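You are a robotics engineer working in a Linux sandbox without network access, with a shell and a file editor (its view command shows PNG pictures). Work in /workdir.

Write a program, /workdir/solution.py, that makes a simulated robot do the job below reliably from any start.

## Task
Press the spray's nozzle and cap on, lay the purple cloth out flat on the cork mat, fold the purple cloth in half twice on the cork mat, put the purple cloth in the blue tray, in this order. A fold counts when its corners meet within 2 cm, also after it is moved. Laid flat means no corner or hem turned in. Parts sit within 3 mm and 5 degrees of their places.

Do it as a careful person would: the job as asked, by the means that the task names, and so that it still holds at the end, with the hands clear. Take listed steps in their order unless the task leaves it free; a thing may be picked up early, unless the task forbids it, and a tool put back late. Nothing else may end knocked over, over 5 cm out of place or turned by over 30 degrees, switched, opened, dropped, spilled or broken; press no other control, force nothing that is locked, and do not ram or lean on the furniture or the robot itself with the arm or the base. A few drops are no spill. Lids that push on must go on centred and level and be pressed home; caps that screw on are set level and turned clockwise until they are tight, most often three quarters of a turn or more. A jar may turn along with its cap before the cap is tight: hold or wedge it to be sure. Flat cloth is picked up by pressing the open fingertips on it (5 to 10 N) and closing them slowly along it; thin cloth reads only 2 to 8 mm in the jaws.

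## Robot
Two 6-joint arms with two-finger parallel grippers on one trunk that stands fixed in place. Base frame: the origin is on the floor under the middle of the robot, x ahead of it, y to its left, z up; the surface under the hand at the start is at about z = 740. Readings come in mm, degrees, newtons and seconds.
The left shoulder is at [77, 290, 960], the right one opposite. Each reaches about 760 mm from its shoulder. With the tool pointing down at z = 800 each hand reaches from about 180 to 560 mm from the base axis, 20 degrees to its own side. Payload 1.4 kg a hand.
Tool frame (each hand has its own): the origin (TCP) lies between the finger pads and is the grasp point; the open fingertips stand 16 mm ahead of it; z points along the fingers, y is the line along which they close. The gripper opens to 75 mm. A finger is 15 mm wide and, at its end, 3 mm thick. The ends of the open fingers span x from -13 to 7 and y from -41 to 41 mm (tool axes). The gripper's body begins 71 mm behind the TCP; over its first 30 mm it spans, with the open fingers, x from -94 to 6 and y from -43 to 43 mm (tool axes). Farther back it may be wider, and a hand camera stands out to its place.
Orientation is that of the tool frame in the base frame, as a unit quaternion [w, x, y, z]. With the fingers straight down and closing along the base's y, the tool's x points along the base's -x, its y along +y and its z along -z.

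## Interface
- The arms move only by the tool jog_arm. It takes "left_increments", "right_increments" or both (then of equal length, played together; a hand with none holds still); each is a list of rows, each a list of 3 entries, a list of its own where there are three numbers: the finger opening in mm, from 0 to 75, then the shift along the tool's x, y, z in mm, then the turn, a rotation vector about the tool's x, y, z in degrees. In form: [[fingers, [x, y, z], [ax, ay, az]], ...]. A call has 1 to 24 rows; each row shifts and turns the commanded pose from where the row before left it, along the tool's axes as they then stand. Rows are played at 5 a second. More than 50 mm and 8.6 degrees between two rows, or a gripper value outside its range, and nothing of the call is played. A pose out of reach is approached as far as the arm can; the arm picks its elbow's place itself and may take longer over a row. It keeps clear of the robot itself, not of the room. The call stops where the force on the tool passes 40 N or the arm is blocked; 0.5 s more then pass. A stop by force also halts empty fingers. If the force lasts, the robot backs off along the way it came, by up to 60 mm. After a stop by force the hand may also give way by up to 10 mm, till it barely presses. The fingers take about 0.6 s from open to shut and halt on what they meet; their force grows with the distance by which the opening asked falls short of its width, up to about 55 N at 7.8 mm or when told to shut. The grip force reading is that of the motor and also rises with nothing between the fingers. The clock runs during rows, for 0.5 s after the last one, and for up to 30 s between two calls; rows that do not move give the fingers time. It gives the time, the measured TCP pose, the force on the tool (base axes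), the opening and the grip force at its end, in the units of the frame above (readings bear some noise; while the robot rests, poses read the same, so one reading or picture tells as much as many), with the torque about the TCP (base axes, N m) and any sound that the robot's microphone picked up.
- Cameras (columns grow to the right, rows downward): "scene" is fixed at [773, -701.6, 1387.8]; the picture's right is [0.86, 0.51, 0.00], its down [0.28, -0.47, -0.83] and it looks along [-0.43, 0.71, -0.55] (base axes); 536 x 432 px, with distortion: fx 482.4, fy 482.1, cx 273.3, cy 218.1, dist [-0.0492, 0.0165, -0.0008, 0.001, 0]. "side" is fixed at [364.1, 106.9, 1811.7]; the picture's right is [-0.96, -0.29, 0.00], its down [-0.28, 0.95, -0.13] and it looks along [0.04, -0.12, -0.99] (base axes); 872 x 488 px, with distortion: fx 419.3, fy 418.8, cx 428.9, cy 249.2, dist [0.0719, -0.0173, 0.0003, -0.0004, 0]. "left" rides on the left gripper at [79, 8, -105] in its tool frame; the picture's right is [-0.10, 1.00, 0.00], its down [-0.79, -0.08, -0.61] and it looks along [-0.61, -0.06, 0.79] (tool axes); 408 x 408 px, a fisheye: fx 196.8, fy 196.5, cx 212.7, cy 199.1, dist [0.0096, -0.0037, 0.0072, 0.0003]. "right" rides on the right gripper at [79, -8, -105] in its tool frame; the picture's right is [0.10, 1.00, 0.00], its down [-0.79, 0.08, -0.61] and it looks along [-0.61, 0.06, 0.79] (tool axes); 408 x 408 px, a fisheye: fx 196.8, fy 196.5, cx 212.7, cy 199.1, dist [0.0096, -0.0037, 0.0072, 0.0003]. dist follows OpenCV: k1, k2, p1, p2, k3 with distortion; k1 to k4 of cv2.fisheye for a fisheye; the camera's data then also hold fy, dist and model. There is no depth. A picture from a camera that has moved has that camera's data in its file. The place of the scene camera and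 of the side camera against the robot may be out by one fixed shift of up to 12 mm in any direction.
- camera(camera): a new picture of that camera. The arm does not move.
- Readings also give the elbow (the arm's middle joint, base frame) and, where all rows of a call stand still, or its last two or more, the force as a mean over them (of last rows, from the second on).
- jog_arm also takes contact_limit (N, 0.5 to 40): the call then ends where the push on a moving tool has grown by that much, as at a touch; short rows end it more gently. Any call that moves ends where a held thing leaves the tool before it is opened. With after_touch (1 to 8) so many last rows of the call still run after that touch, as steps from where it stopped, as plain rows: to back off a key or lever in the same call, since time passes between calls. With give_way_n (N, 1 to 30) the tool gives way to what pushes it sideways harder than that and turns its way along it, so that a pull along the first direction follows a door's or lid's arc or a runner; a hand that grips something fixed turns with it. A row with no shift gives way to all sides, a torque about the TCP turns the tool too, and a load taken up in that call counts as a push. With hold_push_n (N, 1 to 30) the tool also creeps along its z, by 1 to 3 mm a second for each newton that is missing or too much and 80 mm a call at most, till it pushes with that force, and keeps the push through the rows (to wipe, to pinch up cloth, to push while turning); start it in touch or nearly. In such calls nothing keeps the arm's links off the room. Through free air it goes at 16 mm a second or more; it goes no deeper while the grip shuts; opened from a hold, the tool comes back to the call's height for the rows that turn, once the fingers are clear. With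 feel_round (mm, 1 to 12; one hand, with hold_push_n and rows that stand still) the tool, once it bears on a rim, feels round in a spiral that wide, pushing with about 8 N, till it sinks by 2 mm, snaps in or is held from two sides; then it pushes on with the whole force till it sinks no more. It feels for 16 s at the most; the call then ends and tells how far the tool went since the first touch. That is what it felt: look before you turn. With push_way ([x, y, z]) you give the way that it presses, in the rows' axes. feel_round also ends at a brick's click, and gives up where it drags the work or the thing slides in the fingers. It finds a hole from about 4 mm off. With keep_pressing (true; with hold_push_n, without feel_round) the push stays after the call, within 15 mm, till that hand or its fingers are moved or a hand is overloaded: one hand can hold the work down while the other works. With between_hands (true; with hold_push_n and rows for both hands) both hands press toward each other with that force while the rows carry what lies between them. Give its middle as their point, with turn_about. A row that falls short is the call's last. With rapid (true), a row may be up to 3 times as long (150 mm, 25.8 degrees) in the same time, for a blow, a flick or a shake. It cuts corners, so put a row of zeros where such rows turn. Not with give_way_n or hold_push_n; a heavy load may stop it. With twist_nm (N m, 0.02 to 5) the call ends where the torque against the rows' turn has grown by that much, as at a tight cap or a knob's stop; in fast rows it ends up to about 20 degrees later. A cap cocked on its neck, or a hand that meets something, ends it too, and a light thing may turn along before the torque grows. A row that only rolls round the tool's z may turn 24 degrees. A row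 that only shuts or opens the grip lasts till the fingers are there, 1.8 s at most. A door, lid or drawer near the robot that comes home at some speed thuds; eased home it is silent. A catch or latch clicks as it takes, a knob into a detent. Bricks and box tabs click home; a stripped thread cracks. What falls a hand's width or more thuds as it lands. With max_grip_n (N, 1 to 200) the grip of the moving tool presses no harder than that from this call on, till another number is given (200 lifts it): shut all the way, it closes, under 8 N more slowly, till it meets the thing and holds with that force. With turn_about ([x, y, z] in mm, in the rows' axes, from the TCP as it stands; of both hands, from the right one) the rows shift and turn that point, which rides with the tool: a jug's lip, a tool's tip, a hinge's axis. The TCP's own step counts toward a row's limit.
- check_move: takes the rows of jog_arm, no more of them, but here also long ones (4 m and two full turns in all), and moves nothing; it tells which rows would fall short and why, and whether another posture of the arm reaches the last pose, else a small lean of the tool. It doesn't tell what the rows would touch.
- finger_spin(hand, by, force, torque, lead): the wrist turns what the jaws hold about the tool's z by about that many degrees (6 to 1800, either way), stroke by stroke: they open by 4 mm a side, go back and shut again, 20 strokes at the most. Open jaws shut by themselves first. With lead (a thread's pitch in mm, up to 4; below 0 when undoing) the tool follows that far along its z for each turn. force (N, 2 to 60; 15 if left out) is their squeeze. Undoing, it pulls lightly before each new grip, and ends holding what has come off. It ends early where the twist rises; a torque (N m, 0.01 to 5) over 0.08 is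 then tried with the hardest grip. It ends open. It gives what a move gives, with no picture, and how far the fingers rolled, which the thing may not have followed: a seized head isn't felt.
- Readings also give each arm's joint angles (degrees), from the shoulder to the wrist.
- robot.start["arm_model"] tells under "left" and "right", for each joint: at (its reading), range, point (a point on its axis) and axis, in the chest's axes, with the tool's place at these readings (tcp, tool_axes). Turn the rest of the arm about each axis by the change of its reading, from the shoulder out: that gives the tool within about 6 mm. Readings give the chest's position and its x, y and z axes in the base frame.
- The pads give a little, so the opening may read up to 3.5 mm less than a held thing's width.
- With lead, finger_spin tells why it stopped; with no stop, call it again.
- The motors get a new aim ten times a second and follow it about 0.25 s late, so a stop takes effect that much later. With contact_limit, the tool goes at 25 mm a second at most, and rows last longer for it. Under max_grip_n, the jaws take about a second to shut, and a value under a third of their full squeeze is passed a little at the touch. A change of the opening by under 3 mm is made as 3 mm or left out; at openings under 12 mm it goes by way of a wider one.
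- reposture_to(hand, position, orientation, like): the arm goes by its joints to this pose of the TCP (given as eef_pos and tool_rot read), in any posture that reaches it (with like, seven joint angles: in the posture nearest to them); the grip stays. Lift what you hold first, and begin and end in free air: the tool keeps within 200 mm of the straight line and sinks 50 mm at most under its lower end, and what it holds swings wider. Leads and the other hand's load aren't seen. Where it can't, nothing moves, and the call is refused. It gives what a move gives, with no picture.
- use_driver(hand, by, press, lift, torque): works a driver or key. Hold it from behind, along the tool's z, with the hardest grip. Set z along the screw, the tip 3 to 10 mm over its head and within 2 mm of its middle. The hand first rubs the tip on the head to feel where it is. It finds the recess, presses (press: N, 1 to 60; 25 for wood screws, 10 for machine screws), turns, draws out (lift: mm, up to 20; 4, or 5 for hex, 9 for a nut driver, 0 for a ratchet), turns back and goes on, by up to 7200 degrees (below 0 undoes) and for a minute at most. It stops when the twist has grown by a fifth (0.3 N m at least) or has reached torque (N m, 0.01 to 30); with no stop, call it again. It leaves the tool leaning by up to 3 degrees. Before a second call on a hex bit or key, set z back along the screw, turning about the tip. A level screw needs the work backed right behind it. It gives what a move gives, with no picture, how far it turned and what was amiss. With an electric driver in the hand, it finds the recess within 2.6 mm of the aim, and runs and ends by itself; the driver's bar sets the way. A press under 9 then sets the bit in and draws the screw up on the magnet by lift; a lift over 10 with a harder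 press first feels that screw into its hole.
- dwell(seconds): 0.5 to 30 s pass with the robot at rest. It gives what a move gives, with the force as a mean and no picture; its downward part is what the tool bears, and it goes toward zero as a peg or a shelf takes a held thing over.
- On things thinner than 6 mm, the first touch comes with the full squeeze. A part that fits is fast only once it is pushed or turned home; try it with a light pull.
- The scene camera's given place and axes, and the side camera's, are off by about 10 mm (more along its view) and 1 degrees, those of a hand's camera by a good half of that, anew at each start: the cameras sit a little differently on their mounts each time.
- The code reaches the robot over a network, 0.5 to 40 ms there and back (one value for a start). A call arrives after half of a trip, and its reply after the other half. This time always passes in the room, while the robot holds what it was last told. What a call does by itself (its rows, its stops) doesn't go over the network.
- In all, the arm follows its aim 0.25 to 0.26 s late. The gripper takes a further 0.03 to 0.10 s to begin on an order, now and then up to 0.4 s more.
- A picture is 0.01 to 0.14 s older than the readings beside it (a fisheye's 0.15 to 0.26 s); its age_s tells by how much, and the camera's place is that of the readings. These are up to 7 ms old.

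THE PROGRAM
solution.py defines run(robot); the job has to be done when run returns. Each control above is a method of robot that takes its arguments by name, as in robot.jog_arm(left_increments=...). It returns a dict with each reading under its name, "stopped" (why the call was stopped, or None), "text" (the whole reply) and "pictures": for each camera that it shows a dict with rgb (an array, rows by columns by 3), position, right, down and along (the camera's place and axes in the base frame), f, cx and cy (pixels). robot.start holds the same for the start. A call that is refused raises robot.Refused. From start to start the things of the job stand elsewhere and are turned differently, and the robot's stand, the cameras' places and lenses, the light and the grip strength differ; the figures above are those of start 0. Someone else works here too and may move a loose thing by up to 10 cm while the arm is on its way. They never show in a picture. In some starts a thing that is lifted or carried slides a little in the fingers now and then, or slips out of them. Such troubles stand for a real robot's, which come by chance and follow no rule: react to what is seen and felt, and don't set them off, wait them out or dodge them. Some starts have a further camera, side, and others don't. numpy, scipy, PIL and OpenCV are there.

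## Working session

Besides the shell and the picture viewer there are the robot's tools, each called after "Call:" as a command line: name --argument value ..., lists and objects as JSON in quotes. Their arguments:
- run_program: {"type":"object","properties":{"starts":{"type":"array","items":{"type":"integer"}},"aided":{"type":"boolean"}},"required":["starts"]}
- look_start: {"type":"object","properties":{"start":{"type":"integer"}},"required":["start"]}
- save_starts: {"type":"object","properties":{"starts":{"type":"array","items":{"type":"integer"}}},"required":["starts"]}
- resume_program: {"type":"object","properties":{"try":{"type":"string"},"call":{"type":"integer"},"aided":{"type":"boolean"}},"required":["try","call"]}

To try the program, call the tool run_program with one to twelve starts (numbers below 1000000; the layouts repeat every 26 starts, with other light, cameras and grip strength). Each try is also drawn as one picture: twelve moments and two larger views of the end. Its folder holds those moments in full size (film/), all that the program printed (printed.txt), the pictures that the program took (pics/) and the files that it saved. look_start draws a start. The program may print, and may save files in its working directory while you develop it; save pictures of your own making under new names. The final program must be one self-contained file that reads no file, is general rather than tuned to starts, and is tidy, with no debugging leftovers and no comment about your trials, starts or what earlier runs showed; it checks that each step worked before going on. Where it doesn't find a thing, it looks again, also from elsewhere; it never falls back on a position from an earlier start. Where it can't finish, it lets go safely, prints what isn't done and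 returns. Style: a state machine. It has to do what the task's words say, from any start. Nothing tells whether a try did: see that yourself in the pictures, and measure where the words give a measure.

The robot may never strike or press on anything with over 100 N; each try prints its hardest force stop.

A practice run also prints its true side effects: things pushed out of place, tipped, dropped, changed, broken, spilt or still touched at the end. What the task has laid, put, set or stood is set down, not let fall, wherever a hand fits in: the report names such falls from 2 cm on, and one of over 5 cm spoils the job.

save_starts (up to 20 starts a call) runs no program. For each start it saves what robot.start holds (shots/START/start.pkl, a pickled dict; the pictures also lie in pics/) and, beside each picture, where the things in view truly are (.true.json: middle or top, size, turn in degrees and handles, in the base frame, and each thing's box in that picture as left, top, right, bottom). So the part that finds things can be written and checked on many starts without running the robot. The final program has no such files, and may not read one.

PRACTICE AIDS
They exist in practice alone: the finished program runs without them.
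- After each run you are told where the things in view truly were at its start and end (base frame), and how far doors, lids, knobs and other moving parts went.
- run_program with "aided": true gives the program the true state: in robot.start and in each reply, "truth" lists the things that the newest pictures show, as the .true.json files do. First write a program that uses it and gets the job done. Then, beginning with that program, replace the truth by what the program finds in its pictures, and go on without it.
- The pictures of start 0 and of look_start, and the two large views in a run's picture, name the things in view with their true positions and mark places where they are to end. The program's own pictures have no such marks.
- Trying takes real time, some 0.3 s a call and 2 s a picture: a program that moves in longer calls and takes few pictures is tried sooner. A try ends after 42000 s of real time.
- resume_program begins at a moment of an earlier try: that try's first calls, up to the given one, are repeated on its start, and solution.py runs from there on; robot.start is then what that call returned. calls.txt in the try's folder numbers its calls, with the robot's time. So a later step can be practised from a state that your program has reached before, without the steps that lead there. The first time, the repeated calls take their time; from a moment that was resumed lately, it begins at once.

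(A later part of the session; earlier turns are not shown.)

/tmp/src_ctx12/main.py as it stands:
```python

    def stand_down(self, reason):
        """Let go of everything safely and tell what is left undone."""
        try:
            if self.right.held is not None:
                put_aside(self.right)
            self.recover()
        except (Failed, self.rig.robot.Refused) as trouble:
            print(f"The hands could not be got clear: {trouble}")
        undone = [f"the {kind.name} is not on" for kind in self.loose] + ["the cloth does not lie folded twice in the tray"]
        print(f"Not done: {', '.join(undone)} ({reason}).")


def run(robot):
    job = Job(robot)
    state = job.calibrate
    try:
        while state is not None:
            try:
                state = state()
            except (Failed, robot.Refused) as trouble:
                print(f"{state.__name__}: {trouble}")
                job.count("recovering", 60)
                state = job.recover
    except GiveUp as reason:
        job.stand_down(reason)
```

```bash
cd /workdir && cat src/job.py src/main.py
```

```text
# ---------------------------------------------------------------- the job

class Job:
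    """The state machine. Each state does one step, checks it and returns the next state."""

    # Places over the mat's middle (x, y outward, z) and postures (yaw, tilt, lean) from which a hand sees the mat.
    SIGHTS = [(-80, 250, 250, -20, 0, 0), (-20, 150, 200, -60, 15, 0), (40, 130, 185, 20, 25, 10), (-60, 110, 130, -90, -15, 10),
              (-60, 120, 230, 40, -10, -15), (60, 200, 220, -30, 35, 0), (-110, 170, 185, -30, 10, -20)]
    # Places (x, y from the mat's middle) and postures (yaw, tilt) from which the right hand sees the spray's parts.
    LOOKOUTS = [(-150, -230, -15, 0), (-40, -330, 35, 20), (0, -150, -45, 20), (60, -200, -10, 35), (-100, -100, 0, 10),
                (-100, -380, 60, -5), (-140, -140, -70, -15)]
    # Limits for a fold's measure, which allows for the pile's height. In the tray it also has to leave room for hidden corners.
    MEET_ONCE, MEET_ON_MAT, MEET_IN_TRAY = 18.0, 22.5, 16.5
    SECONDS = 26000.0

    def __init__(self, robot):
        self.rig, self.deadline = Rig(robot), time.monotonic() + self.SECONDS
        self.left, self.right = self.rig.arms
        self.loose = [Nozzle, Cap]
        self.bottle = self.part = self.seen = self.hold = self.goal = self.pile = self.bearing = None
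        self.apart, self.pressed, self.blocked = np.inf, False, False
        self.held_last, self.areas = [], []
        self.visits, self.setbacks, self.recheck = {}, 0, self.locate_tray

    def count(self, name, most):
        """Count one more go at something, and give up if there have been too many."""
        self.visits[name] = self.visits.get(name, 0) + 1
        if self.visits[name] > most:
            raise GiveUp(f"{name} did not work in {most} goes")
        return self.visits[name]

    def calibrate(self):
        """Find the mat, and fit both arms' models and the fixed cameras to it."""
        rig = self.rig
        self.count("finding the mat", 3)
        rig.mat = rig.mat or Mat.find([View(rig.picture(name)) for name in rig.fixed])
        if rig.mat is None:
            raise Failed("the mat is not to be seen")
        middle = vec(np.clip(rig.mat.centre[0], 420.0, 470.0), *rig.mat.centre[1:])
        glide(rig, {arm: home(arm) for arm in rig.arms}, {arm: [OPEN] for arm in rig.arms})
        for arm in rig.arms:
            side = arm.kin.sign
            for x, y, z, yaw, tilt, lean in self.SIGHTS:
                pose = middle + vec(x, side * y, z), tool_axes(side * yaw, tilt, side * lean)
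                if arm.margin(*pose) > 2.0:
                    glide(rig, {arm: pose})
                    arm.look()
            glide(rig, {arm: home(arm)})
            if len(arm.model.poses) < 4:
                raise Failed(f"the {arm.side} hand's camera does not show the mat")
        return self.find_parts

    def find_parts(self):
        """Look over the bench for the bottle and the loose parts."""
        rig, arm, kind = self.rig, self.right, self.loose[0]
        self.count(f"putting the {kind.name} on", 16)
        views = [rig.look("scene")]
        views = views if rig.fixed["scene"] is not None else []
        wanted = [each for each in (Cap, Bottle, Nozzle) if each in self.loose + [Bottle] and not isinstance(arm.held, each)]
        rig.posts = {}
        for x, y, yaw, tilt in self.LOOKOUTS:
            pose = vec(max(min(rig.mat.centre[0], 500.0) + x, 290.0), rig.mat.centre[1] + y, 985.0), tool_axes(yaw, tilt)
            if strain(arm, *pose) < 1000.0:
                glide(rig, {arm: pose}, None if arm.held else {arm: [OPEN]})
                views.append(arm.look())
            if len(views) > 3:
                found = {}
                for each in wanted:
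                    found[each] = each.find(views, rig.mat, [part for part in found.values() if part])
                if all(found.values()):
                    break
        st('found', 'bottle', 'nozzle', 'cap')
        rig.posts = {part.name: part.post for part in found.values() if part}
        if found[Bottle] is None:
            raise Failed("the bottle is not to be seen standing on the bench")
        self.bottle, self.part = found[Bottle], found.get(kind)
        self.bottle.orient(views)
        return self.push_part if arm.held else self.inspect_part if self.part else self.check_part

    def inspect_part(self):
        """See from close by how the part rests. If neither end of a lying part shows, one will once it is stood up."""
        arm, part, views = self.right, self.part, []
        out = outward(arm, part.centre)
        for turn in (-35.0, 35.0, None, 90.0, -90.0):
            turn = wrap(2.0 * (heading(self.part.axis) - out)) / 2.0 if turn is None else turn
            views.append(peek(arm, part.centre, out + turn))
            if len(views) > 1:
                self.part = type(part).rested(views, self.rig.mat, part.centre, (3.5, 1.5, 0.5, 0.2))
                log('   inspect', self.part.centre, self.part.axis, [round(self.part.agreement(view), 2) for view in views])
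                st('seen', part.name)
                if max(self.part.agreement(view) for view in views[-2:]) < 0.6:
                    raise Failed(f"the {part.name} is not where it was seen")
                if self.part.orient(views):
                    break
        self.rig.posts[part.name] = self.part.post
        return self.take_part if self.part.axis[2] < -0.7 else self.turn_part

    def turn_part(self):
        self.count(f"standing the {self.part.name} up", 16)
        self.part = turn_over(self.right, self.part)
        return self.inspect_part

    def take_part(self):
        """Pick the standing part up with a tilt of the hand that also suits the push."""
        arm, part = self.right, self.part
        picks = grasp_poses(arm, part, FINE)[1] + 0.1 * np.abs(wrap(FINE_YAWS - outward(arm, part.centre)))
        puts = pressing_costs(arm, self.bottle, part.seat + part.hold, FINE)
        costs = picks + puts.reshape(-1, 72).min(1).repeat(72) + np.abs(FINE_TILTS - 10.0)
        log('   take', yt(FINE[costs.argmin()]), costs.min(), picks[costs.argmin()])
        awkward = costs.min() > puts.min() + 100.0 or FINE_TILTS[costs.argmin()] > max(FINE_TILTS[puts.argmin()], 10.0) + 6.0
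        if awkward and norm(part.centre - free_spot(self.rig, part)) > 80.0:
            self.count(f"fetching the {part.name}", 8)
            grasp(arm, part, FINE[(picks + np.abs(FINE_TILTS - 10.0)).argmin()])
            self.part = type(part)(put_aside(arm) + UP * part.height)
            return self.inspect_part
        grasp(arm, part, FINE[costs.argmin()])
        return self.push_part

    def push_part(self):
        if not push_on(self.right, self.bottle):
            put_aside(self.right)
            raise Failed("the part did not go on the bottle")
        let_go(self.right)
        return self.check_part

    def check_part(self):
        """Measure how high the part sits on the bottle."""
        arm, bottle, kind = self.right, self.bottle, self.loose[0]
        bottle.centre = at_height(bottle.centre, self.rig.mat.ground(bottle.centre) + bottle.height)
        views = [peek(arm, bottle.foot + UP * 80.0, outward(arm, bottle.centre) + turn) for turn in (55.0, -55.0)]
        bottle.fit(views, (3.0, 1.0, 0.3, 0.1))
        self.rig.posts["bottle"] = bottle.post
        seat = bottle.foot + UP * (kind.seat + kind.length / 2)
        part = kind(seat + UP * 8.0, -UP).fit(views, (3.5, 1.0, 0.3, 0.1), [UP])
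        proud = part.centre[2] - seat[2]
        log('RESULT', kind.name, part.centre - seat, [round(each.agreement(view), 2) for view in views for each in (part, bottle)])
        st('end', kind.name, 'bottle')
        if max(part.agreement(view) for view in views) < 0.45:
            raise Failed(f"the {kind.name} is not on the bottle")
        if proud > 1.8 and self.count(f"pressing the {kind.name} home", 99) <= 3:
            press_home(arm, bottle, kind)
            return self.check_part
        if proud > 3.0:
            raise GiveUp(f"the {kind.name} sits {proud:.0f} mm too high")
        self.loose.pop(0)
        return self.find_parts if self.loose else self.locate_tray

    def locate_tray(self):
        self.count("finding the tray", 4)
        self.rig.tray, self.setbacks = find_tray(self.rig), 0
        return self.look_at_cloth

    def shun_bottle(self, margin):
        place, radius, top = self.bottle.post
        self.rig.posts = {"bottle": (place, radius + margin, top + margin / 2.0 - Cap.length),
                          "cap": (place, Cap.radius + margin, top + margin / 2.0)}

    def on_mat(self, points, margin=18.0):
        return (np.abs(self.rig.mat.local(points)) < MAT_HALF + margin).all()

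    def near_holds(self, quad):
        return {arm: Hold.on(quad, along(0.0), along(-90.0 * arm.kin.sign)) for arm in self.rig.arms}

    def look_at_cloth(self):
        """Tell from the cloth's outline whether it lies flat on the mat, or else how to open it further."""
        if time.monotonic() > self.deadline:
            raise GiveUp("the time is used up")
        self.recheck = self.look_at_cloth
        self.shun_bottle(22.0)
        seen = self.seen = survey(self.rig)
        quad = Quad(seen)
        show(seen, quad, 'look')
        if self.setbacks > 5:
            self.setbacks = 0
            return self.fetch_cloth
        leeway = min(sum(area > 0.9 for area in self.areas), 4)
        straight = quad.sides.min() > SIDE - 20.0 - leeway and max(quad.gaps.max(), quad.wobble) < 15.5 + 1.5 * leeway
        if straight and seen.area > 0.928 - 0.002 * leeway and self.on_mat(quad.corners, 10.0) and rake_postures(self.near_holds(quad))[2] < 1000.0:
            self.held_last, self.areas = [], []
            return self.fold_first
        self.areas.append(seen.area)
        stuck = len(self.areas) > 4 and max(self.areas[-4:]) < min(max(self.areas[:-4]) + 0.03, 0.88)
        tired = len(self.areas) > (15 if seen.area > 0.8 else 10)
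        heaped, away = seen.area < 0.22, np.abs(self.rig.mat.local(seen.centre)).max() > 170.0
        return self.fetch_cloth if stuck or tired or heaped or away else self.spread_cloth

    def fetch_cloth(self):
        """Bring the cloth to the mat with one hand, which also shakes its folds out."""
        self.held_last, self.areas = [], []
        corners = sorted(self.seen.corners, key=lambda corner: norm(corner.point - self.rig.mat.centre) + corner.angle)
        tried = max(self.setbacks - 2, 0)
        fetch(self.rig, self.seen, corners[tried:] + corners[:tried])
        return self.look_at_cloth

    def spread_cloth(self):
        """Spread the cloth from two corners. While it stays doubled, pinch farther in, which takes the upper layer alone."""
        doubled = len(self.areas) > 1 and self.areas[-1] < min(self.areas[-2] + 0.05, 0.72)
        draw('spread')
        if doubled:
            return self.spread_from(self.seen.corners, 46.0, 44.0)
        return self.spread_from(self.seen.corners, *((20.0, 36.0) if self.seen.area > 0.66 else (26.0, 44.0)), by_edges=True)

    def spread_from(self, corners, depth, opening, by_edges=False):
        rig = self.rig
        across = sum(area > 0.8 for area in self.areas) in (3, 6)
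        grips = choose_grips(rig, self.seen, corners, self.held_last, depth, by_edges, across)
        if grips is None:
            return self.fetch_cloth
        tips, postures, holds = grips
        mark(tips, 0, holds)
        self.held_last = list(tips.values())
        if holds:
            self.held_last = spread_by_edges(rig, self.seen, holds)
        else:
            self.held_last = spread_by_pinches(rig, self.seen, tips, postures, opening)
        return self.look_at_cloth

    def fold_first(self):
        """Fold the near edge onto the far one, and leave the strip at the near side of the mat."""
        rig, quad = self.rig, Quad(self.seen)
        before(); draw('fold1')
        self.shun_bottle(8.0)
        holds = self.near_holds(quad)
        take(rig, self.seen, holds)
        goals = {arm: Hold.on(quad, along(180.0), hold.side, hold.depth) for arm, hold in holds.items()}
        fold_away(rig, holds, goals, max(quad.corners[:, 0].max() - strip_edge(rig), 0.0))
        log('   GOALS', [np.r_[g.corner[:2], g.way[:2], g.side[:2]].round(2).tolist() for g in goals.values()])
        self.setbacks = 0
        return self.check_first

    def check_first(self):
        """Where one half juts out beyond the other, the outline is wider or longer than half the cloth."""
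        self.recheck = self.check_first
        self.seen = survey(self.rig)
        quad = Quad(self.seen)
        show(self.seen, quad, 'fold1')
        short, long = np.sort(quad.sides).reshape(2, 2)
        if self.setbacks > 2:
            return self.start_over("the once folded cloth's end could not be taken", self.open_strip)
        if not (self.on_mat(quad.corners) and 132.0 < short[0] and short[1] < 162.0 and SIDE - 17.0 < long[0] and long[1] < SIDE + 14.0):
            return self.start_over("the first fold's corners do not meet", self.open_strip)
        for bearing, limit in ((-45.0, self.MEET_ONCE), (45.0, self.MEET_ONCE + 12.0)):
            found = pile_at(self.rig, quad, bearing)
            log('   APART1', bearing, round(found.spread))
            if found.spread > limit + self.leniency:
                return self.start_over("the first fold's corners do not meet", self.open_strip)
        return self.take_end

    def open_strip(self):
        """Spread the once folded cloth from the corners of its upper half."""
        return self.spread_from([corner for corner in self.seen.corners if corner.point[0] > self.seen.centre[0]], 36.0, 44.0)

    def open_square(self):
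        """Shake the twice folded cloth out from the loose corner of its top layer."""
        loose = along(-45.0 if self.on_mat(self.seen.centre) else -110.0)
        fetch(self.rig, self.seen, sorted(self.seen.corners, key=lambda corner: -corner.point @ loose), 42.0)
        return self.look_at_cloth

    def take_end(self):
        """Take the strip's left end by its loose corners."""
        draw('fold2')
        self.hold = Hold.on(Quad(self.seen), along(-90.0), along(180.0), Hold.DEPTH, 16.0)
        self.goal = Hold.on(Quad(self.seen), along(90.0), along(180.0), Hold.DEPTH + 1.0, 16.0)
        self.goal.sight(self.seen.views)
        take_pair(self.rig, self.seen, self.hold)
        return self.fold_second

    def fold_second(self):
        """Fold the strip's left end onto its right one."""
        fold_across(self.rig, self.hold, self.goal)
        self.setbacks, self.pressed = 0, False
        log('   GOAL2', [np.r_[g.corner[:2], g.way[:2], g.side[:2]].round(2).tolist() for g in (self.hold, self.goal)])
        return self.check_second

    def measure(self, bearing):
        """Measure how far apart the four corners lie, which point to a bearing. The outline tells of corners that are hidden."""
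        quad = Quad(self.seen)
        self.pile, self.apart = None, np.inf
        if 125.0 < quad.sides.min() and quad.sides.max() < 195.0:
            self.pile = pile_at(self.rig, quad, bearing)
            hems, _, crease, ends = np.roll(quad.sides, -norm(quad.corners - self.pile.hold.corner).argmin())
            too_long = max((hems + crease) / 2.0 - 143.5, hems - 149.0, ends - 151.0)
            misshapen = max(np.ptp(quad.sides) - 6.0, quad.wobble + 6.0)
            self.apart = max(self.pile.apart, too_long, misshapen)
        log('   APART', ints([self.pile.spread, self.pile.apart, self.apart]) if self.pile else None); pile('measured')

    @property
    def leniency(self):
        """How much is added to the limits for a fold when little time is left to make a better one."""
        return np.interp(self.deadline - time.monotonic(), (1000.0, 1800.0, 3300.0, 7000.0, 9000.0), (20.0, 7.5, 4.0, 2.5, 0.0))

    def check_second(self):
        self.recheck = self.check_second
        self.seen = survey(self.rig)
        show(self.seen, Quad(self.seen), 'fold2')
        self.measure(-45.0)
        if self.pile and self.pile.spread < self.MEET_ON_MAT and self.pile.apart > self.MEET_IN_TRAY and not self.pressed:
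            return self.press_corners
        if self.on_mat(self.seen.points) and self.apart < self.MEET_ON_MAT + self.leniency:
            return self.stow_cloth
        return self.start_over("the second fold's corners do not meet", self.open_square)

    def press_corners(self):
        self.pressed = True
        draw('press')
        press_down(self.rig, self.pile)
        return self.check_second

    def stow_cloth(self):
        rig = self.rig
        rig.tray = find_tray(rig)
        draw('stow')
        way = take_apex(rig, self.seen, self.left, min(self.setbacks, 3))
        self.setbacks, self.recheck = 0, self.look_at_cloth
        self.bearing = tow(rig, self.left, way)
        return self.check_tray

    def check_tray(self):
        """See that the cloth lies inside the tray and is still folded."""
        rig = self.rig
        self.recheck = self.check_tray
        views = list(over_tray(rig, [(30.0, 230.0, 25.0), (20.0, 370.0, -10.0)]))
        seen = outline_in(views, self.seen.plan, Tray.FLOOR + 3.0)
        if seen is None:
            return self.start_over("the cloth is not in the tray", self.look_at_cloth)
        self.seen = seen
        show(seen, Quad(seen), 'tray'); log('   inside', np.abs(rig.tray.local(seen.points)).max(0), ints(rig.tray.local(Quad(seen).corners)), round(self.bearing))
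        self.measure(self.bearing)
        if np.abs(rig.tray.local(seen.points)).max() < Tray.HALF + 8.0 and self.apart < self.MEET_IN_TRAY + self.leniency:
            return self.finish
        return self.start_over("the cloth does not lie folded in the tray", self.open_square)

    def start_over(self, reason, state):
        print(f"{reason}: laying it out again")
        self.held_last, self.areas, self.recheck = [], [], self.look_at_cloth
        return state

    def finish(self):
        glide(self.rig, {arm: home(arm) for arm in self.rig.arms})
        if self.apart < 20.0:
            print("The nozzle and the cap are on, and the cloth lies in the tray, folded twice.")
        else:
            print("Not done: the cloth lies folded in the tray, but its corners were not seen to meet within 2 cm.")

    def set_back(self, trouble):
        self.setbacks, self.blocked = self.setbacks + 1, isinstance(trouble, Blocked)
        self.count(*(("moving freely", 25) if self.blocked else ("recovering", 150)))
        return self.recover

    def recover(self):
        """Get the hands clear after a step that did not work, and start again from what is to be seen."""
        rig = self.rig
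        if any(len(arm.model.poses) < 4 for arm in rig.arms):
            return self.calibrate
        if not self.loose:
            self.put_cloth_down()
        for arm in rig.arms:
            if arm.held is None and arm.width < 30.0:
                arm.fingers(arm.width + 20.0, 3)
            if arm.point[2] < 940.0:
                arm.move(at_height(arm.point, min(arm.point[2] + 100.0, 950.0)), arm.axes, step=15.0)
        if rig.tray and self.setbacks > 5:
            self.recheck = self.look_at_cloth
        return self.find_parts if self.loose else self.recheck

    def put_cloth_down(self):
        """Lay down a cloth that is still held: on the mat if one hand can draw it there freely, else where it is."""
        arms = holding(self.rig)
        if len(arms) == 2 or arms and (self.blocked or self.setbacks > 5):
            low = {arm: tip_pose(at_height(tip_of(arm.pose), MAT_Z + 25.0), arm.aimed[1]) for arm in arms}
            self.rig.play({arm: path(arm.aimed, low[arm], 20.0) for arm in arms}, pushing=True)
            release(self.rig, arms)
        elif arms:
            other = self.left if arms[0] is self.right else self.right
            glide(self.rig, {other: home(other)}, {other: [OPEN]})
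            drape(self.rig, arms[0])

    def stand_down(self, reason):
        """Let go of everything safely and tell what is left undone."""
        self.blocked = True
        try:
            if self.right.held is not None:
                put_aside(self.right)
            self.recover()
        except (Failed, self.rig.robot.Refused, *UNREADABLE) as trouble:
            print(f"The hands could not be got clear: {trouble}")
        undone = [f"the {kind.name} is not on" for kind in self.loose] + ["the cloth does not lie folded twice in the tray"]
        print(f"Not done: {', '.join(undone)} ({reason}).")


def run(robot):
    job = Job(robot)
    state = job.calibrate
    try:
        while state is not None:
            try:
                state = state()
            except (Failed, robot.Refused, *UNREADABLE) as trouble:
                print(f"{state.__name__}: {trouble}")
                state = job.set_back(trouble)
    except GiveUp as reason:
        job.stand_down(reason)
```

```bash
cd /workdir && cat src/arm.py; sed -n 1,80p src/parts.py
```

```text
# ---------------------------------------------------------------- arms

class Failed(Exception):
    """A step did not work; the message says what was seen or felt."""


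class Blocked(Failed):
    """The robot stopped a move."""


class GiveUp(Exception):
    """The job cannot be finished; the message says why."""


# What the fits raise on a picture that shows too little.
UNREADABLE = (ValueError, IndexError)


def path(start, end, step=30.0, turn=7.0):
    """Evenly spaced poses on the straight way from one pose to another, without the first."""
    spin = to_rotvec(start[1].T @ end[1])
    count = int(np.ceil(max(1.0, norm(end[0] - start[0]) / step, norm(spin) / turn)))
    return [(start[0] + (end[0] - start[0]) * k / count, start[1] @ from_rotvec(spin * k / count))
            for k in range(1, count + 1)]


class Arm:
    """One arm. Its point and axes are the true pose of the tool, as far as the model knows it."""

    LINK_GIVE = vec(0.04, 0.04, 0.05, 0.5, 0.7, 0.7)
    MOTOR_GIVE = vec(0.15, 0.125, 0.125, 1.8, 2.2, 2.5)

    def __init__(self, rig, side, start):
        self.rig, self.side = rig, side
        self.kin = Kinematics(start["arm_model"][side], start["chest position"])
        self.read(start)
        camera = View(start["pictures"][side])
        point, axes = self.aim = self.kin.forward(self.q)
        self.model = TrueArm(self.kin, (axes.T @ (camera.origin - point), axes.T @ camera.axes))
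        self.grip = min(self.width, OPEN)
        self.held, self.unloaded, self.tried = None, [], []

    def read(self, reply):
        angles = np.delete(np.array(reply[self.side + "_joint angles"], float), 2)
        self.q = self.kin.inverse(np.array(reply[self.side + "_eef_pos"], float), self.kin.forward(angles)[1])
        if np.abs(self.q - angles).max() > 1.0:
            self.q = angles
        self.width = reply[self.side + "_grip_width"]
        self.force = np.array(reply.get(self.side + "_mean force") or reply[self.side + "_ft_force"], float)

    @property
    def pose(self):
        return self.model.tool(self.q)

    @property
    def point(self):
        return self.pose[0]

    @property
    def axes(self):
        return self.pose[1]

    @property
    def aimed(self):
        """The true pose that the motors are told to hold."""
        return self.model.tool(self.kin.inverse(*self.aim))

    def resync(self, lost, exact=False):
        """Keep the notion of the commanded pose near the measured one: stops and limits change it."""
        point, axes = self.kin.forward(self.q)
        miss, turn = point - self.aim[0], to_rotvec(self.aim[1].T @ axes)
        share = 1.0 if lost else 0.0 if exact else 1.0 if norm(miss) > 20.0 or norm(turn) > 6.0 else 0.15
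        self.aim = self.aim[0] + share * miss, self.aim[1] @ from_rotvec(share * turn)

    def margin(self, point, axes):
        return self.kin.margin(self.model.joints(point, axes))

    def rows(self, poses, grips):
        """Rows that take the commanded pose through true poses, and the commanded pose after each."""
        rows, aims = [], [self.aim]
        for pose, grip in zip(poses, grips):
            point, axes = aims[-1]
            goal = aims[-1] if pose is None else self.kin.forward(self.model.joints(*pose))
            shift, turn = axes.T @ (goal[0] - point), to_rotvec(axes.T @ goal[1])
            shift, turn = shift / max(1.0, norm(shift) / 49.0), turn / max(1.0, norm(turn) / 8.5)
            rows.append([float(np.clip(grip, 0.0, OPEN)), shift.tolist(), turn.tolist()])
            aims.append((point + axes @ shift, axes @ from_rotvec(turn)))
        return rows, aims[1:]

    def play(self, poses, grips=None, **options):
        return self.rig.play({self: poses}, None if grips is None else {self: grips}, **options)

    def move(self, point, axes=None, step=30.0, grip=None, **options):
        start = self.aimed
        poses = path(start, (np.asarray(point, float), start[1] if axes is None else axes), step)
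        return self.play(poses, None if grip is None else [grip] * len(poses), **options)

    def shift(self, by, **options):
        return self.move(self.aimed[0] + by, **options)

    def sink(self, goal, axes, most=3.0, step=2.5, onward=False):
        """Go straight down to a point in short steps, or till the push passes most (N), gives way or something snaps.

        Under a push the soft joints would swing the tool aside, so the command leads against that.
        It starts in free air unless it goes onward from a touch. Returns the push, the height and whether it snapped."""
        self.unloaded = self.unloaded if onward else []
        point, push, peak, snapped = self.point, 3.0 * onward, 0.0, False
        for _ in range(70):
            give = vec(0.0, 0.0, -np.clip(point[2] - goal[2], 0.5, step), 0.0, 0.0, 0.0)
            if push:
                give = self.kin.deflection(self.q, self.LINK_GIVE + self.MOTOR_GIVE)
                give *= -min(3.0, 4.0 / give[2])
            lean = to_rotvec(axes @ self.axes.T) - self.kin.deflection(self.q, self.LINK_GIVE)[3:] * push
            lean *= 0.25 * (norm(lean) > 1.5)
            aside = at_height(goal - point, 0.0) * (0.8 if push else 0.45)
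            aimed = self.aimed
            stopped = self.play([(aimed[0] + give[:3] + aside, from_rotvec(give[3:] + lean) @ aimed[1]), None, None], exact=True, pushing=True)
            push = self.force[2] - np.median(self.unloaded[:3] or [self.force[2]])
            if push < 3.0:
                self.unloaded.append(self.force[2])
                push = 0.0
            point = self.point + self.kin.deflection(self.q, self.LINK_GIVE)[:3] * push
            peak, snapped = max(peak, push), "snap" in str(self.rig.reply.get("heard"))
            log('      sink', round(push, 1), point - goal, self.force, snapped)
            if snapped or stopped or push > most or peak > max(push + 6.0, 9.0) or point[2] < goal[2] + 0.4:
                break
            if push and norm((point - goal)[:2]) > 7.0:
                break
        return push, point[2], snapped

    def ease_off(self):
        """Take the push off the tool where it stands. The soft links give theirs back only by degrees."""
        for _ in range(2):
            self.move(*self.pose, exact=True, pushing=True)

    def fingers(self, opening, rows=1, **options):
        openings = np.linspace(min(self.width, OPEN), opening, rows + 1)[1:]
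        return self.play([None] * rows, openings, **options)

    def glimpse(self):
        """The hand camera's view, placed by the arm's model alone: best for seeing things against the hand."""
        if not self.rig.at_rest:
            self.play([None] * 2)
            self.rig.at_rest = True
        view = View(self.rig.picture(self.side))
        view.origin, view.axes = self.model.camera(self.q)
        return view

    def look(self):
        """The hand camera's view, placed by the mat. A view from a new posture also refines the model."""
        view = self.glimpse()
        if len(self.model.poses) < 80 and all(np.abs(pose[0] - self.q).max() > 5.0 for pose in self.model.poses):
            self.model.learn(view, self.q, self.width, self.rig.mat)
        view.origin, view.axes = self.model.camera(self.q)
        self.rig.mat.locate(view, (0.25, 1.5))
        return view


class Rig:
    """The robot: both arms and the fixed cameras."""

    def __init__(self, robot):
        self.robot = robot
        self.left, self.right = self.arms = [Arm(self, side, robot.start) for side in ("left", "right")]
        self.fixed = {name: None for name in ("scene", "side") if name in robot.start["pictures"]}
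        self.mat = self.tray = None
        self.posts, self.at_rest = {}, False

    def picture(self, name):
        return self.robot.camera(camera=name)["pictures"][name]

    def look(self, name):
        """A fixed camera's view, placed by the mat the first time that it shows the mat well."""
        view = View(self.picture(name))
        if self.fixed[name] is not None:
            view.origin, view.axes = self.fixed[name]
        elif self.mat.locate(view, (1.0, 15.0)) is not None:
            self.fixed[name] = view.origin, view.axes
        view.placed = self.fixed[name] is not None
        return view

    def play(self, poses, grips=None, exact=False, pushing=False, **options):
        """Play poses (None: stay) and openings for one arm or both. Returns why it stopped, if that was a slip or came of pushing."""
        grips, self.at_rest = grips or {}, False
        count = max(len(p) for p in poses.values())
        plans = {}
        for arm, way in poses.items():
            openings = list(grips.get(arm, [arm.grip]))
            plans[arm] = arm.rows(list(way) + [None] * (count - len(way)), openings + openings[-1:] * count)
        for first in range(0, count, 24):
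            rows = {arm.side + "_increments": plan[0][first:first + 24] for arm, plan in plans.items()}
            self.reply = self.robot.jog_arm(**rows, **options)
            for arm in self.arms:
                arm.read(self.reply)
            for arm, (played, aims) in plans.items():
                last = min(first + 24, count) - 1
                arm.grip, arm.aim = played[last][0], aims[last]
                arm.resync(bool(self.reply["stopped"]) or "hold_push_n" in options, exact)
            stopped = self.reply["stopped"]
            if stopped and not pushing and "left the tool" not in stopped:
                raise Blocked(stopped)
            if stopped:
                return stopped
        return None


# ---------------------------------------------------------------- seeing the spray's parts

def teal(image):
    """How far green and blue stand above red, and the pixels of the label's and cap's colour."""
    red, green, blue = np.moveaxis(image, -1, 0)
    rise = np.minimum(green, blue) - red
    return rise, (rise > 0.27 * green + 0.012) & (np.abs(blue - green) < 0.6 * rise)


def black(image):
    """How dark each pixel is, and the pixels of the nozzle's colour."""
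    return -0.35 * np.minimum(image[..., 0], 1.0), (image.max(-1) < 0.42) & (np.ptp(image, axis=-1) < 0.12)


def at_pixels(image, pixels):
    pixels = pixels.astype(np.float32).reshape(-1, pixels.shape[-2], 2)
    return cv2.remap(image.astype(np.float32), pixels[..., 0], pixels[..., 1], cv2.INTER_CUBIC, borderMode=cv2.BORDER_REPLICATE)


class Cylinder:
    """A round part of one colour, fitted to its outline in any number of views."""

    solid = True

    def __init__(self, centre, axis=UP):
        self.centre, self.axis = np.array(centre, float), axis

    def contour(self, view):
        """Points on the outline, with their outward normals and lengths in the picture."""
        height = (view.origin - self.centre) @ self.axis
        eye = view.origin - self.centre - height * self.axis
        edge, half = np.arccos(self.radius / max(norm(eye), self.radius)), self.length / 2
        upper = 2 * np.pi - edge if self.solid and height > half else -edge
        lower = edge - 2 * np.pi if self.solid and height < -half else edge
        legs = [(edge, -half, edge, half), (edge, half, upper, half), (-edge, half, -edge, -half), (-edge, -half, lower, -half)]
        angle, offset = np.vstack([np.linspace(leg[:2], leg[2:], 16, endpoint=False) for leg in legs]).T[..., None]
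        points = self.centre + offset * self.axis + self.radius * (
            np.cos(angle) * unit(eye) + np.sin(angle) * np.cross(self.axis, unit(eye)))
        pixels = view.project(points)
        normals = (np.roll(pixels, -1, 0) - np.roll(pixels, 1, 0))[:, ::-1] * [0.5, -0.5]
        return points, unit(normals) * np.sign((normals * (pixels - pixels.mean(0))).sum()), norm(normals)

    def scale(self, view):
        return view.focal[0] / norm(self.centre - view.origin)

    def scores(self, view, contrast, shifts, step, front):
        """How well the outline lies on the colour's edge, for each shift of the part."""
        points, normals, lengths = self.contour(view)
        pixels, reach = view.project(points + shifts[:, None]), 0.8 + step * self.scale(view)
        rise = sum(at_pixels(contrast, pixels - gap * normals) - at_pixels(contrast, pixels + gap * normals)
                   for gap in (reach, 0.45 * reach))
        return np.tanh(np.maximum(rise, 0.0) / 0.5) @ (lengths * ((points - self.centre) @ front > -0.2 * self.radius))

    def fit(self, views, steps=(1.0, 0.3, 0.1), ways=np.eye(3)[:2], front=(0.0, 0.0, 0.0)):
        """Slide the part along some ways, and turn it if it lies on its side, till its outline fits the views.

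        With front, only the outline on that side counts."""
        contrasts = [self.colour(view.image)[0] for view in views]
        grid = (np.indices([9] * len(ways)).reshape(len(ways), -1).T - 4) @ np.array(ways)
        grid = grid[np.argsort(norm(grid))]
        for step in steps:
            turns = [0.0] if self.upright else vec(0, -1, 1, -2, 2, -3, 3) * (25.0 if step > 3.0 else 3.0 * step)
            tried = [type(self)(self.centre, rot(2, turn) @ self.axis) for turn in turns]
            scores = np.array([sum(part.scores(view, contrast, grid * step, step, front) for view, contrast in zip(views, contrasts))
                               for part in tried])
            turn, shift = np.unravel_index(scores.argmax(), scores.shape)
            self.centre, self.axis, self.score = self.centre + grid[shift] * step, tried[turn].axis, scores.max()
        return self

    def agreement(self, view):
        """The share of the outline that has the part's colour inside it and an edge on it."""
        points, normals, lengths = self.contour(view)
        contrast, mask = self.colour(view.image)
        pixels, gap = view.project(points), 1.0 + 0.8 * self.scale(view)
        inside, outside = pixels - gap * normals, pixels + gap * normals
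        good = (at_pixels(contrast, inside) - at_pixels(contrast, outside) > 0.045) & (at_pixels(mask, inside - 0.5 * gap * normals) > 0.5)
        return float((good & view.shows(pixels))[0] @ lengths / lengths.sum())
```

```bash
cd /workdir && nproc; cat tools/pushes.py; N=9 python3 tools/pushes.py runs/150_start* runs/151_start* | cut -c1-200
```

```text
2
import sys,re
for d in sys.argv[1:]:
    print('==',d[5:]); n=0
    for l in open(d+'/dev.txt'):
        if 'MISALIGN' in l: m=l.split('MISALIGN')[1].strip()
        elif 'touched' in l: t=l.split()[-1]
        elif re.search(r'pushed [-0-9]',l): p=l.split('pushed')[1].strip()
        elif 'pushed [' in l:
            a,b=eval(l.split('pushed')[1]); n+=1
            if n<=int(__import__('os').environ.get('N',7)): print('  ',a[0],m,'| t',t,'|',p,'| true',[round(x-y,1) for x,y in zip(a[1],b[1])],'tilt',a[3],b[3])
        elif 'RESULT' in l or 'PRINT' in l or 'END' in l or 'hangs' in l: print('     ',l.strip()[:110])
== 150_start101
   nozzle ahead 2.7 side -0.4 z -4.2 (19, 37) | t 4.45 | -0.0 16.31 -13.21 -3.06 True | true [0.0, 0.0, 57.0] tilt 1 0
      [124] RESULT nozzle [0.  0.  0.6] [1.0, 0.84, 0.99, 0.46]
   cap ahead 2.1 side 0.3 z -4.1 (-9, 37) | t -17.46 | 0.0 17.25 -9.57 -3.03 True | true [1.0, 0.0, 54.0] tilt 0 0
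      [254] RESULT cap [0. 0. 1.] [1.0, 0.78, 0.98, 0.46]
      [254] END 283.0 {'finding the mat': 1, 'putting the nozzle on': 1, 'putting the cap on': 1, 'standing the cap 
== 150_start123
   nozzle ahead -0.5 side 0.5 z 0.7 (-19, 36) | t -1.36 | 0.0 19.36 -16.07 -11.73 True | true [-1.0, 0.0, 57.0] tilt 1 0
      [121] RESULT nozzle [ 0.   0.  -1.6] [0.84, 0.74, 0.73, 0.87]
   cap ahead 0.7 side 0.8 z -1.9 (-20, 38) | t -7.86 | 0.0 24.87 -35.46 -19.31 True | true [0.0, 0.0, 53.0] tilt 1 1
      [258] RESULT cap [ 0.   0.  -0.8] [1.0, 0.82, 0.89, 0.87]
      [258] END 286.9 {'finding the mat': 1, 'putting the nozzle on': 1, 'putting the cap on': 1, 'standing the cap 
== 150_start127
   nozzle ahead 2.2 side -0.3 z -1.1 (14, 37) | t 2.71 | -0.0 18.08 -13.09 -4.68 True | true [0.0, 0.0, 58.0] tilt 1 0
      [124] RESULT nozzle [0.  0.  0.8] [0.99, 0.9, 0.99, 0.48]
   cap ahead 1.6 side 0.7 z -1.6 (-19, 37) | t -19.84 | 0.0 13.43 -8.86 -4.7 True | true [0.0, 0.0, 53.0] tilt 0 0
      [252] RESULT cap [0.  0.  0.8] [0.99, 0.88, 0.99, 0.48]
      [252] END 292.3 {'finding the mat': 1, 'putting the nozzle on': 1, 'putting the cap on': 1, 'standing the cap 
== 150_start149
   nozzle ahead -0.1 side 1.8 z -1.6 (9, 37) | t 1.48 | 0.0 29.84 -22.65 -15.47 False | true [3.0, 2.0, 64.0] tilt 1 0
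   nozzle ahead -1.9 side 1.8 z -0.4 (9, 38) | t 3.27 | 2.0 19.21 -10.2 -1.23 False | true [1.0, -2.0, 64.0] tilt 1 0
   nozzle ahead -2.3 side 1.0 z 0.5 (9, 38) | t 0.26 | 3.5 16.57 -15.33 -9.37 True | true [0.0, 0.0, 57.0] tilt 1 0
      [190] RESULT nozzle [ 0.  0. -2.] [0.78, 0.71, 0.98, 0.77]
      [279] END 302.5 {'finding the mat': 1, 'putting the nozzle on': 1, 'putting the cap on': 1, 'standing the cap 
== 150_start19
   nozzle ahead -3.5 side 0.7 z 2.3 (-19, 36) | t -2.14 | 0.0 18.03 -9.83 -6.27 False | true [-2.0, 0.0, 64.0] tilt 1 0
   nozzle ahead -4.5 side 0.1 z 2.7 (-20, 38) | t -0.11 | 2.0 18.78 -9.45 -3.86 False | true [1.1, 1.0, 64.0] tilt 2 0
   nozzle ahead -4.3 side -0.7 z 2.1 (-20, 38) | t -0.99 | 3.5 18.52 -15.19 -10.48 True | true [0.0, 0.0, 57.0] tilt 2 0
      [193] RESULT nozzle [ 0.   0.  -2.3] [0.83, 0.74, 0.95, 0.8]
      [284] END 304.7 {'finding the mat': 1, 'putting the nozzle on': 1, 'putting the cap on': 1, 'standing the cap 
== 150_start27
   nozzle ahead 0.3 side 0.3 z 0.0 (-20, 10) | t -0.53 | 0.0 12.76 -7.02 -1.84 True | true [0.0, 0.0, 57.0] tilt 0 0
      [115] RESULT nozzle [0.  0.  0.3] [0.99, 0.0, 1.0, 0.65]
   cap ahead -0.4 side -0.7 z 1.4 (-20, 10) | t -22.64 | 0.0 18.5 -4.42 -3.06 True | true [-1.0, 0.0, 53.0] tilt 1 0
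      [284] END 320.9 {'finding the mat': 1, 'putting the nozzle on': 1, 'putting the cap on': 1, 'standing the cap 
== 150_start309
   nozzle ahead 2.0 side 0.8 z -1.9 (0, 35) | t 4.34 | -0.0 18.78 -8.64 1.4 False | true [0.0, -2.0, 64.0] tilt 0 0
   nozzle ahead 1.5 side 0.5 z -1.7 (0, 35) | t 3.91 | -2.0 16.71 -13.75 -4.14 True | true [0.0, 0.0, 57.0] tilt 1 0
      [150] RESULT nozzle [0.  0.  0.3] [0.95, 0.85, 0.99, 0.48]
      [271] END 304.7 {'finding the mat': 1, 'putting the nozzle on': 1, 'putting the cap on': 2, 'standing the cap 
== 150_start32
   nozzle ahead 1.8 side -0.6 z -1.3 (9, 27) | t 1.5 | 0.0 20.6 -12.87 -5.67 True | true [0.0, 0.0, 57.0] tilt 1 0
      [122] RESULT nozzle [0.  0.  0.3] [0.85, 0.73, 0.99, 0.28]
   cap ahead 2.0 side -0.3 z -2.3 (9, 27) | t -20.86 | 0.0 16.54 -5.8 -2.66 True | true [0.0, 0.0, 54.0] tilt 0 0
      [252] RESULT cap [0.  0.  0.5] [1.0, 0.79, 1.0, 0.27]
      [252] END 282.0 {'finding the mat': 1, 'putting the nozzle on': 1, 'putting the cap on': 1, 'standing the cap 
== 150_start45
   nozzle ahead 2.3 side 2.1 z -2.5 (-19, 37) | t 2.81 | -0.0 18.91 -9.56 -1.05 False | true [4.0, -2.0, 64.0] tilt 1 0
   nozzle ahead 2.2 side 1.6 z -2.3 (-19, 37) | t 2.86 | -2.0 18.46 -10.38 -1.82 False | true [0.0, -1.0, 64.0] tilt 1 0
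   nozzle ahead 0.4 side 1.4 z -1.4 (-20, 37) | t 1.98 | -3.5 20.61 -16.76 -9.08 True | true [0.0, 0.0, 57.0] tilt 1 0
      [199] RESULT nozzle [ 0.   0.  -0.5] [0.89, 0.77, 0.85, 0.87]
      [288] END 317.5 {'finding the mat': 1, 'putting the nozzle on': 2, 'recovering': 1, 'putting the cap on': 1, '
== 150_start49
   nozzle ahead 1.7 side 0.5 z -1.0 (19, 37) | t 2.21 | -0.0 20.76 -15.03 -7.12 True | true [0.0, 0.0, 57.0] tilt 0 0
      [125] RESULT nozzle [0.  0.  0.5] [0.96, 0.88, 0.99, 0.45]
   cap ahead 3.2 side 0.5 z -2.7 (9, 34) | t -18.19 | 0.0 18.78 -10.85 -5.05 True | true [0.0, 0.0, 54.0] tilt 0 0
      [257] RESULT cap [0. 0. 1.] [0.98, 0.85, 0.99, 0.45]
      [257] END 303.4 {'finding the mat': 1, 'putting the nozzle on': 1, 'putting the cap on': 1, 'standing the cap 
== 150_start71
      [278] END 302.8 {'finding the mat': 1, 'putting the nozzle on': 9, 'recovering': 9} wall 239
== 150_start92
   nozzle ahead 2.5 side -0.2 z -2.0 (-90, 19) | t 3.48 | -0.0 18.95 -2.41 6.77 False | true [-0.9, -3.0, 64.0] tilt 0 0
   nozzle ahead 1.9 side -0.1 z -1.8 (-90, 20) | t 1.22 | -2.0 13.77 -5.62 1.31 True | true [0.0, 0.0, 58.0] tilt 1 0
      [137] RESULT nozzle [0.  0.  0.7] [1.0, 0.31, 0.8, 0.48]
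   cap ahead -0.2 side -0.4 z 1.2 (-100, 15) | t -23.78 | 0.0 15.82 -3.04 -2.82 True | true [-1.0, 0.0, 53.0] tilt 0 0
      [269] RESULT cap [0.  0.  0.7] [1.0, 0.3, 1.0, 0.48]
      [269] END 303.8 {'finding the mat': 1, 'putting the nozzle on': 1, 'putting the cap on': 1, 'standing the cap 
== 151_start1040
   nozzle ahead 0.5 side 0.4 z -0.2 (94, 15) | t -0.69 | 0.0 12.46 -6.2 -1.19 True | true [0.0, 0.0, 58.0] tilt 0 0
      [119] RESULT nozzle [0.  0.  0.3] [1.0, 0.8, 0.82, 0.74]
   cap ahead 0.2 side -0.3 z 0.6 (0, 10) | t -21.99 | 0.0 11.76 -3.22 -1.2 True | true [0.0, 0.0, 53.0] tilt 0 0
      [245] RESULT cap [0.  0.  0.6] [1.0, 0.88, 0.98, 0.7]
      [245] END 273.0 {'finding the mat': 1, 'putting the nozzle on': 1, 'putting the cap on': 1, 'standing the cap 
== 151_start1042
   nozzle ahead -0.5 side -0.3 z 0.5 (24, 10) | t 1.16 | 0.0 19.53 -1.78 5.08 False | true [-1.0, 1.0, 64.0] tilt 0 0
   nozzle ahead -0.4 side -0.3 z 0.2 (24, 10) | t 0.65 | 2.0 20.32 -1.19 5.15 False | true [2.0, 1.0, 64.0] tilt 0 0
   nozzle ahead -0.6 side 0.1 z 0.9 (24, 10) | t 0.52 | 3.5 20.09 -1.26 4.97 False | true [3.0, 0.0, 64.0] tilt 1 0
   nozzle ahead 0.1 side 0.1 z 0.2 (24, 9) | t 0.63 | -1.8 20.17 -1.5 4.83 False | true [-2.0, -2.0, 64.0] tilt 0 0
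   nozzle ahead -0.3 side -0.1 z 0.6 (24, 10) | t 0.99 | -3.5 19.66 -1.83 4.86 False | true [-4.0, -2.0, 64.0] tilt 0 0
   nozzle ahead -0.3 side 0.3 z 0.3 (25, 10) | t -1.59 | 1.0 15.32 -5.34 -1.24 True | true [0.0, 0.0, 57.0] tilt 1 0
      [353] RESULT nozzle [ 0.   0.  -1.1] [1.0, 0.81, 1.0, 0.47]
      [415] END 442.4 {'finding the mat': 1, 'putting the nozzle on': 3, 'recovering': 2, 'fetching the nozzle': 1, 
== 151_start1043
   nozzle ahead -0.2 side 0.4 z 1.7 (-20, 10) | t -1.78 | 0.0 15.79 -6.73 -2.81 True | true [0.0, 0.0, 57.0] tilt 0 0
      [117] RESULT nozzle [ 0.   0.  -1.5] [1.0, 0.77, 1.0, 0.6]
   cap ahead 0.1 side -0.2 z 1.2 (-20, 10) | t -23.78 | 0.0 19.16 -3.13 -2.91 True | true [0.0, 0.0, 53.0] tilt 0 0
      [312] RESULT cap [ 0.   0.  -0.9] [1.0, 0.77, 1.0, 0.66]
      [312] END 341.8 {'finding the mat': 1, 'putting the nozzle on': 1, 'putting the cap on': 3, 'standing the cap 
== 151_start1044
   nozzle ahead 0.4 side 0.4 z 0.1 (80, 15) | t -0.73 | 0.0 12.31 -6.44 -1.48 True | true [0.0, 0.0, 58.0] tilt 4 0
      [115] RESULT nozzle [0.  0.  0.3] [1.0, 0.37, 0.86, 0.41]
   cap ahead 0.1 side -0.7 z -0.2 (80, 15) | t -23.36 | 0.0 16.44 -3.42 -2.78 True | true [0.0, 0.0, 53.0] tilt 0 0
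      [287] RESULT cap [0. 0. 0.] [1.0, 0.37, 1.0, 0.4]
      [287] END 315.4 {'finding the mat': 1, 'putting the nozzle on': 1, 'putting the cap on': 1, 'standing the cap 
== 151_start1045
   nozzle ahead -0.8 side 0.2 z 0.8 (-59, 10) | t -1.15 | 0.0 15.85 -6.34 -1.79 True | true [0.0, 0.0, 57.0] tilt 1 0
      [120] RESULT nozzle [ 0.  0. -1.] [1.0, 0.14, 1.0, 0.49]
   cap ahead 0.3 side 0.8 z -1.2 (-84, 15) | t -21.18 | 0.0 14.51 -2.49 0.34 True | true [0.0, 0.0, 53.0] tilt 0 0
      [246] RESULT cap [ 0.   0.  -0.1] [1.0, 0.2, 1.0, 0.48]
      [246] END 286.4 {'finding the mat': 1, 'putting the nozzle on': 1, 'putting the cap on': 1, 'standing the cap 
== 151_start1047
   nozzle ahead 0.1 side -0.0 z 0.5 (19, 10) | t -0.68 | 0.0 18.97 -7.7 -2.68 True | true [0.0, 0.0, 58.0] tilt 2 0
      [163] RESULT nozzle [ 0.   0.  -0.8] [1.0, 0.79, 1.0, 0.38]
   cap ahead 2.3 side -0.3 z -1.2 (-4, 10) | t -9.2 | 0.0 0.55 -11.04 3.77 False | true [-1.0, 0.0, 57.0] tilt 1 2
   cap ahead 1.2 side -0.3 z -0.6 (-5, 10) | t -8.56 | 2.0 18.68 -3.89 11.56 False | true [3.0, -1.1, 67.0] tilt 0 0
   cap ahead 1.5 side -0.3 z -0.5 (-5, 10) | t -9.04 | 3.5 20.05 -3.77 11.19 False | true [4.0, -0.1, 67.0] tilt 1 0
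   cap ahead 1.3 side 0.7 z -0.0 (-5, 10) | t -21.93 | -1.8 10.96 -3.38 -1.31 True | true [0.0, 0.0, 53.0] tilt 0 0
      [372] RESULT cap [ 0.   0.  -0.7] [1.0, 0.78, 1.0, 0.38]
      [372] END 399.1 {'finding the mat': 1, 'putting the nozzle on': 1, 'fetching the nozzle': 1, 'putting the cap 
== 151_start1048
   nozzle ahead 0.1 side -0.1 z 0.3 (-50, 15) | t -1.3 | 0.0 15.27 -5.34 -0.94 True | true [0.0, 0.0, 58.0] tilt 0 0
      [117] RESULT nozzle [0.  0.  0.6] [0.92, 0.0, 1.0, 0.54]
   cap ahead 0.4 side 0.3 z 0.1 (-25, 10) | t -22.85 | 0.0 14.75 -2.48 -1.34 True | true [0.0, 0.0, 53.0] tilt 0 0
      [291] RESULT cap [0.  0.  0.5] [0.99, 0.0, 1.0, 0.53]
      [291] END 337.2 {'finding the mat': 1, 'putting the nozzle on': 1, 'putting the cap on': 1, 'standing the cap 
== 151_start1049
   nozzle ahead -0.7 side 0.2 z 0.5 (-5, 10) | t 0.67 | 0.0 20.81 -1.82 4.55 False | true [-2.0, 0.0, 64.0] tilt 1 0
   nozzle ahead -0.3 side 1.0 z 0.2 (-4, 10) | t 1.21 | 2.0 20.41 -2.21 4.7 False | true [2.0, 1.0, 64.0] tilt 1 0
   nozzle ahead 0.0 side 1.1 z 0.7 (-4, 10) | t 1.02 | 3.5 18.64 -2.0 4.73 False | true [3.0, 1.0, 64.0] tilt 1 0
   nozzle ahead -0.1 side 1.1 z 0.1 (-4, 10) | t 1.23 | -1.8 19.01 -1.9 5.03 False | true [-2.0, 1.0, 64.0] tilt 1 0
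   nozzle ahead 0.3 side 0.7 z 0.4 (-4, 10) | t 0.78 | -3.5 23.02 -2.18 4.3 False | true [-4.0, 2.0, 64.0] tilt 1 0
   nozzle ahead -0.3 side 0.4 z 0.8 (-4, 10) | t -0.92 | 1.0 17.23 -7.18 -2.4 True | true [0.0, 0.0, 57.0] tilt 1 0
      [235] RESULT nozzle [ 0.   0.  -0.2] [0.92, 0.77, 0.72, 0.21]
   cap ahead -0.8 side 0.1 z 1.4 (-5, 10) | t -23.49 | 0.0 19.12 -3.41 -2.91 True | true [0.0, 1.0, 53.0] tilt 1 1
      [362] RESULT cap [0.  0.  0.4] [0.96, 0.76, 0.97, 0.22]
      [362] END 387.0 {'finding the mat': 1, 'putting the nozzle on': 1, 'putting the cap on': 1, 'standing the cap 
== 151_start1050
   nozzle ahead -0.3 side -0.0 z 0.3 (-24, 0) | t -0.7 | 0.0 14.87 -7.68 -2.68 True | true [0.0, 0.0, 57.0] tilt 1 0
      [120] RESULT nozzle [ 0.   0.  -0.3] [0.99, 0.8, 1.0, 0.53]
   cap ahead 1.9 side 0.1 z 0.1 (4, 10) | t -22.62 | 0.0 15.22 -2.93 -1.55 True | true [0.0, 0.0, 54.0] tilt 0 0
      [245] RESULT cap [0.  0.  0.4] [1.0, 0.84, 1.0, 0.53]
      [245] END 282.1 {'finding the mat': 1, 'putting the nozzle on': 1, 'putting the cap on': 1, 'standing the cap 
== 151_start1051
   nozzle ahead -0.3 side 0.1 z 0.2 (-10, 19) | t -2.03 | 0.0 18.98 -11.19 -7.52 True | true [0.0, 0.0, 57.0] tilt 1 0
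      [120] RESULT nozzle [ 0.   0.  -1.1] [1.0, 0.0, 1.0, 0.76]
   cap ahead 1.5 side 0.6 z -1.2 (-9, 19) | t 7.03 | -0.0 11.88 -17.77 13.26 False | true [-1.1, -2.0, 71.0] tilt 19 4
   cap ahead -1.7 side 0.8 z 3.4 (-10, 19) | t 6.42 | -2.0 21.14 -7.02 23.4 False | true [-2.0, 0.0, 86.0] tilt 17 0
   cap ahead -0.7 side 0.5 z 2.6 (-9, 19) | t 6.69 | -3.5 21.98 -7.15 23.55 False | true [-3.0, 1.1, 86.0] tilt 17 0
   cap ahead -1.2 side 0.5 z 1.9 (-9, 19) | t 6.95 | 1.8 18.39 -6.76 24.19 False | true [0.0, 1.0, 85.0] tilt 17 0
   cap ahead -1.8 side 0.1 z 3.7 (-10, 20) | t 5.64 | 3.5 5.67 -19.21 10.43 False | true [1.0, 1.0, 70.0] tilt 15 0
   cap ahead -2.6 side -0.2 z 3.0 (-9, 19) | t 6.5 | -1.0 20.71 -7.33 23.17 False | true [-2.0, 1.0, 86.0] tilt 14 0
      [377] END 409.5 {'finding the mat': 1, 'putting the nozzle on': 1, 'putting the cap on': 1, 'standing the cap 
== 151_start1052
   nozzle ahead 0.6 side -0.1 z -0.4 (94, 15) | t 0.46 | 0.0 17.44 -6.45 -0.28 True | true [0.0, 0.0, 58.0] tilt 1 0
      [164] RESULT nozzle [0. 0. 0.] [1.0, 0.47, 1.0, 0.19]
   cap ahead 0.2 side 0.1 z -0.0 (89, 15) | t -23.03 | 0.0 11.12 -2.35 -1.38 True | true [0.0, 0.0, 53.0] tilt 0 0
      [354] RESULT cap [ 0.   0.  -0.2] [1.0, 0.49, 1.0, 0.19]
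      [354] END 400.7 {'finding the mat': 1, 'putting the nozzle on': 1, 'fetching the nozzle': 1, 'putting the cap 
== 151_start71
   nozzle ahead -0.8 side 0.8 z 0.5 (-19, 36) | t -1.31 | 0.0 18.35 -10.12 -5.72 False | true [3.0, -1.0, 64.0] tilt 0 0
   nozzle ahead -0.8 side 0.1 z 0.1 (-20, 37) | t 0.67 | 2.0 18.8 -15.41 -9.04 True | true [1.0, 0.0, 57.0] tilt 1 0
      [154] RESULT nozzle [ 0.   0.  -2.1] [0.83, 0.74, 0.9, 0.8]
   cap ahead -0.4 side 0.8 z 0.7 (-19, 37) | t -24.38 | 0.0 19.46 -12.08 -12.45 True | true [0.0, 0.0, 53.0] tilt 0 0
      [289] RESULT cap [ 0.   0.  -0.7] [1.0, 0.77, 0.99, 0.87]
      [289] END 319.8 {'finding the mat': 1, 'putting the nozzle on': 1, 'putting the cap on': 1, 'standing the cap 
```

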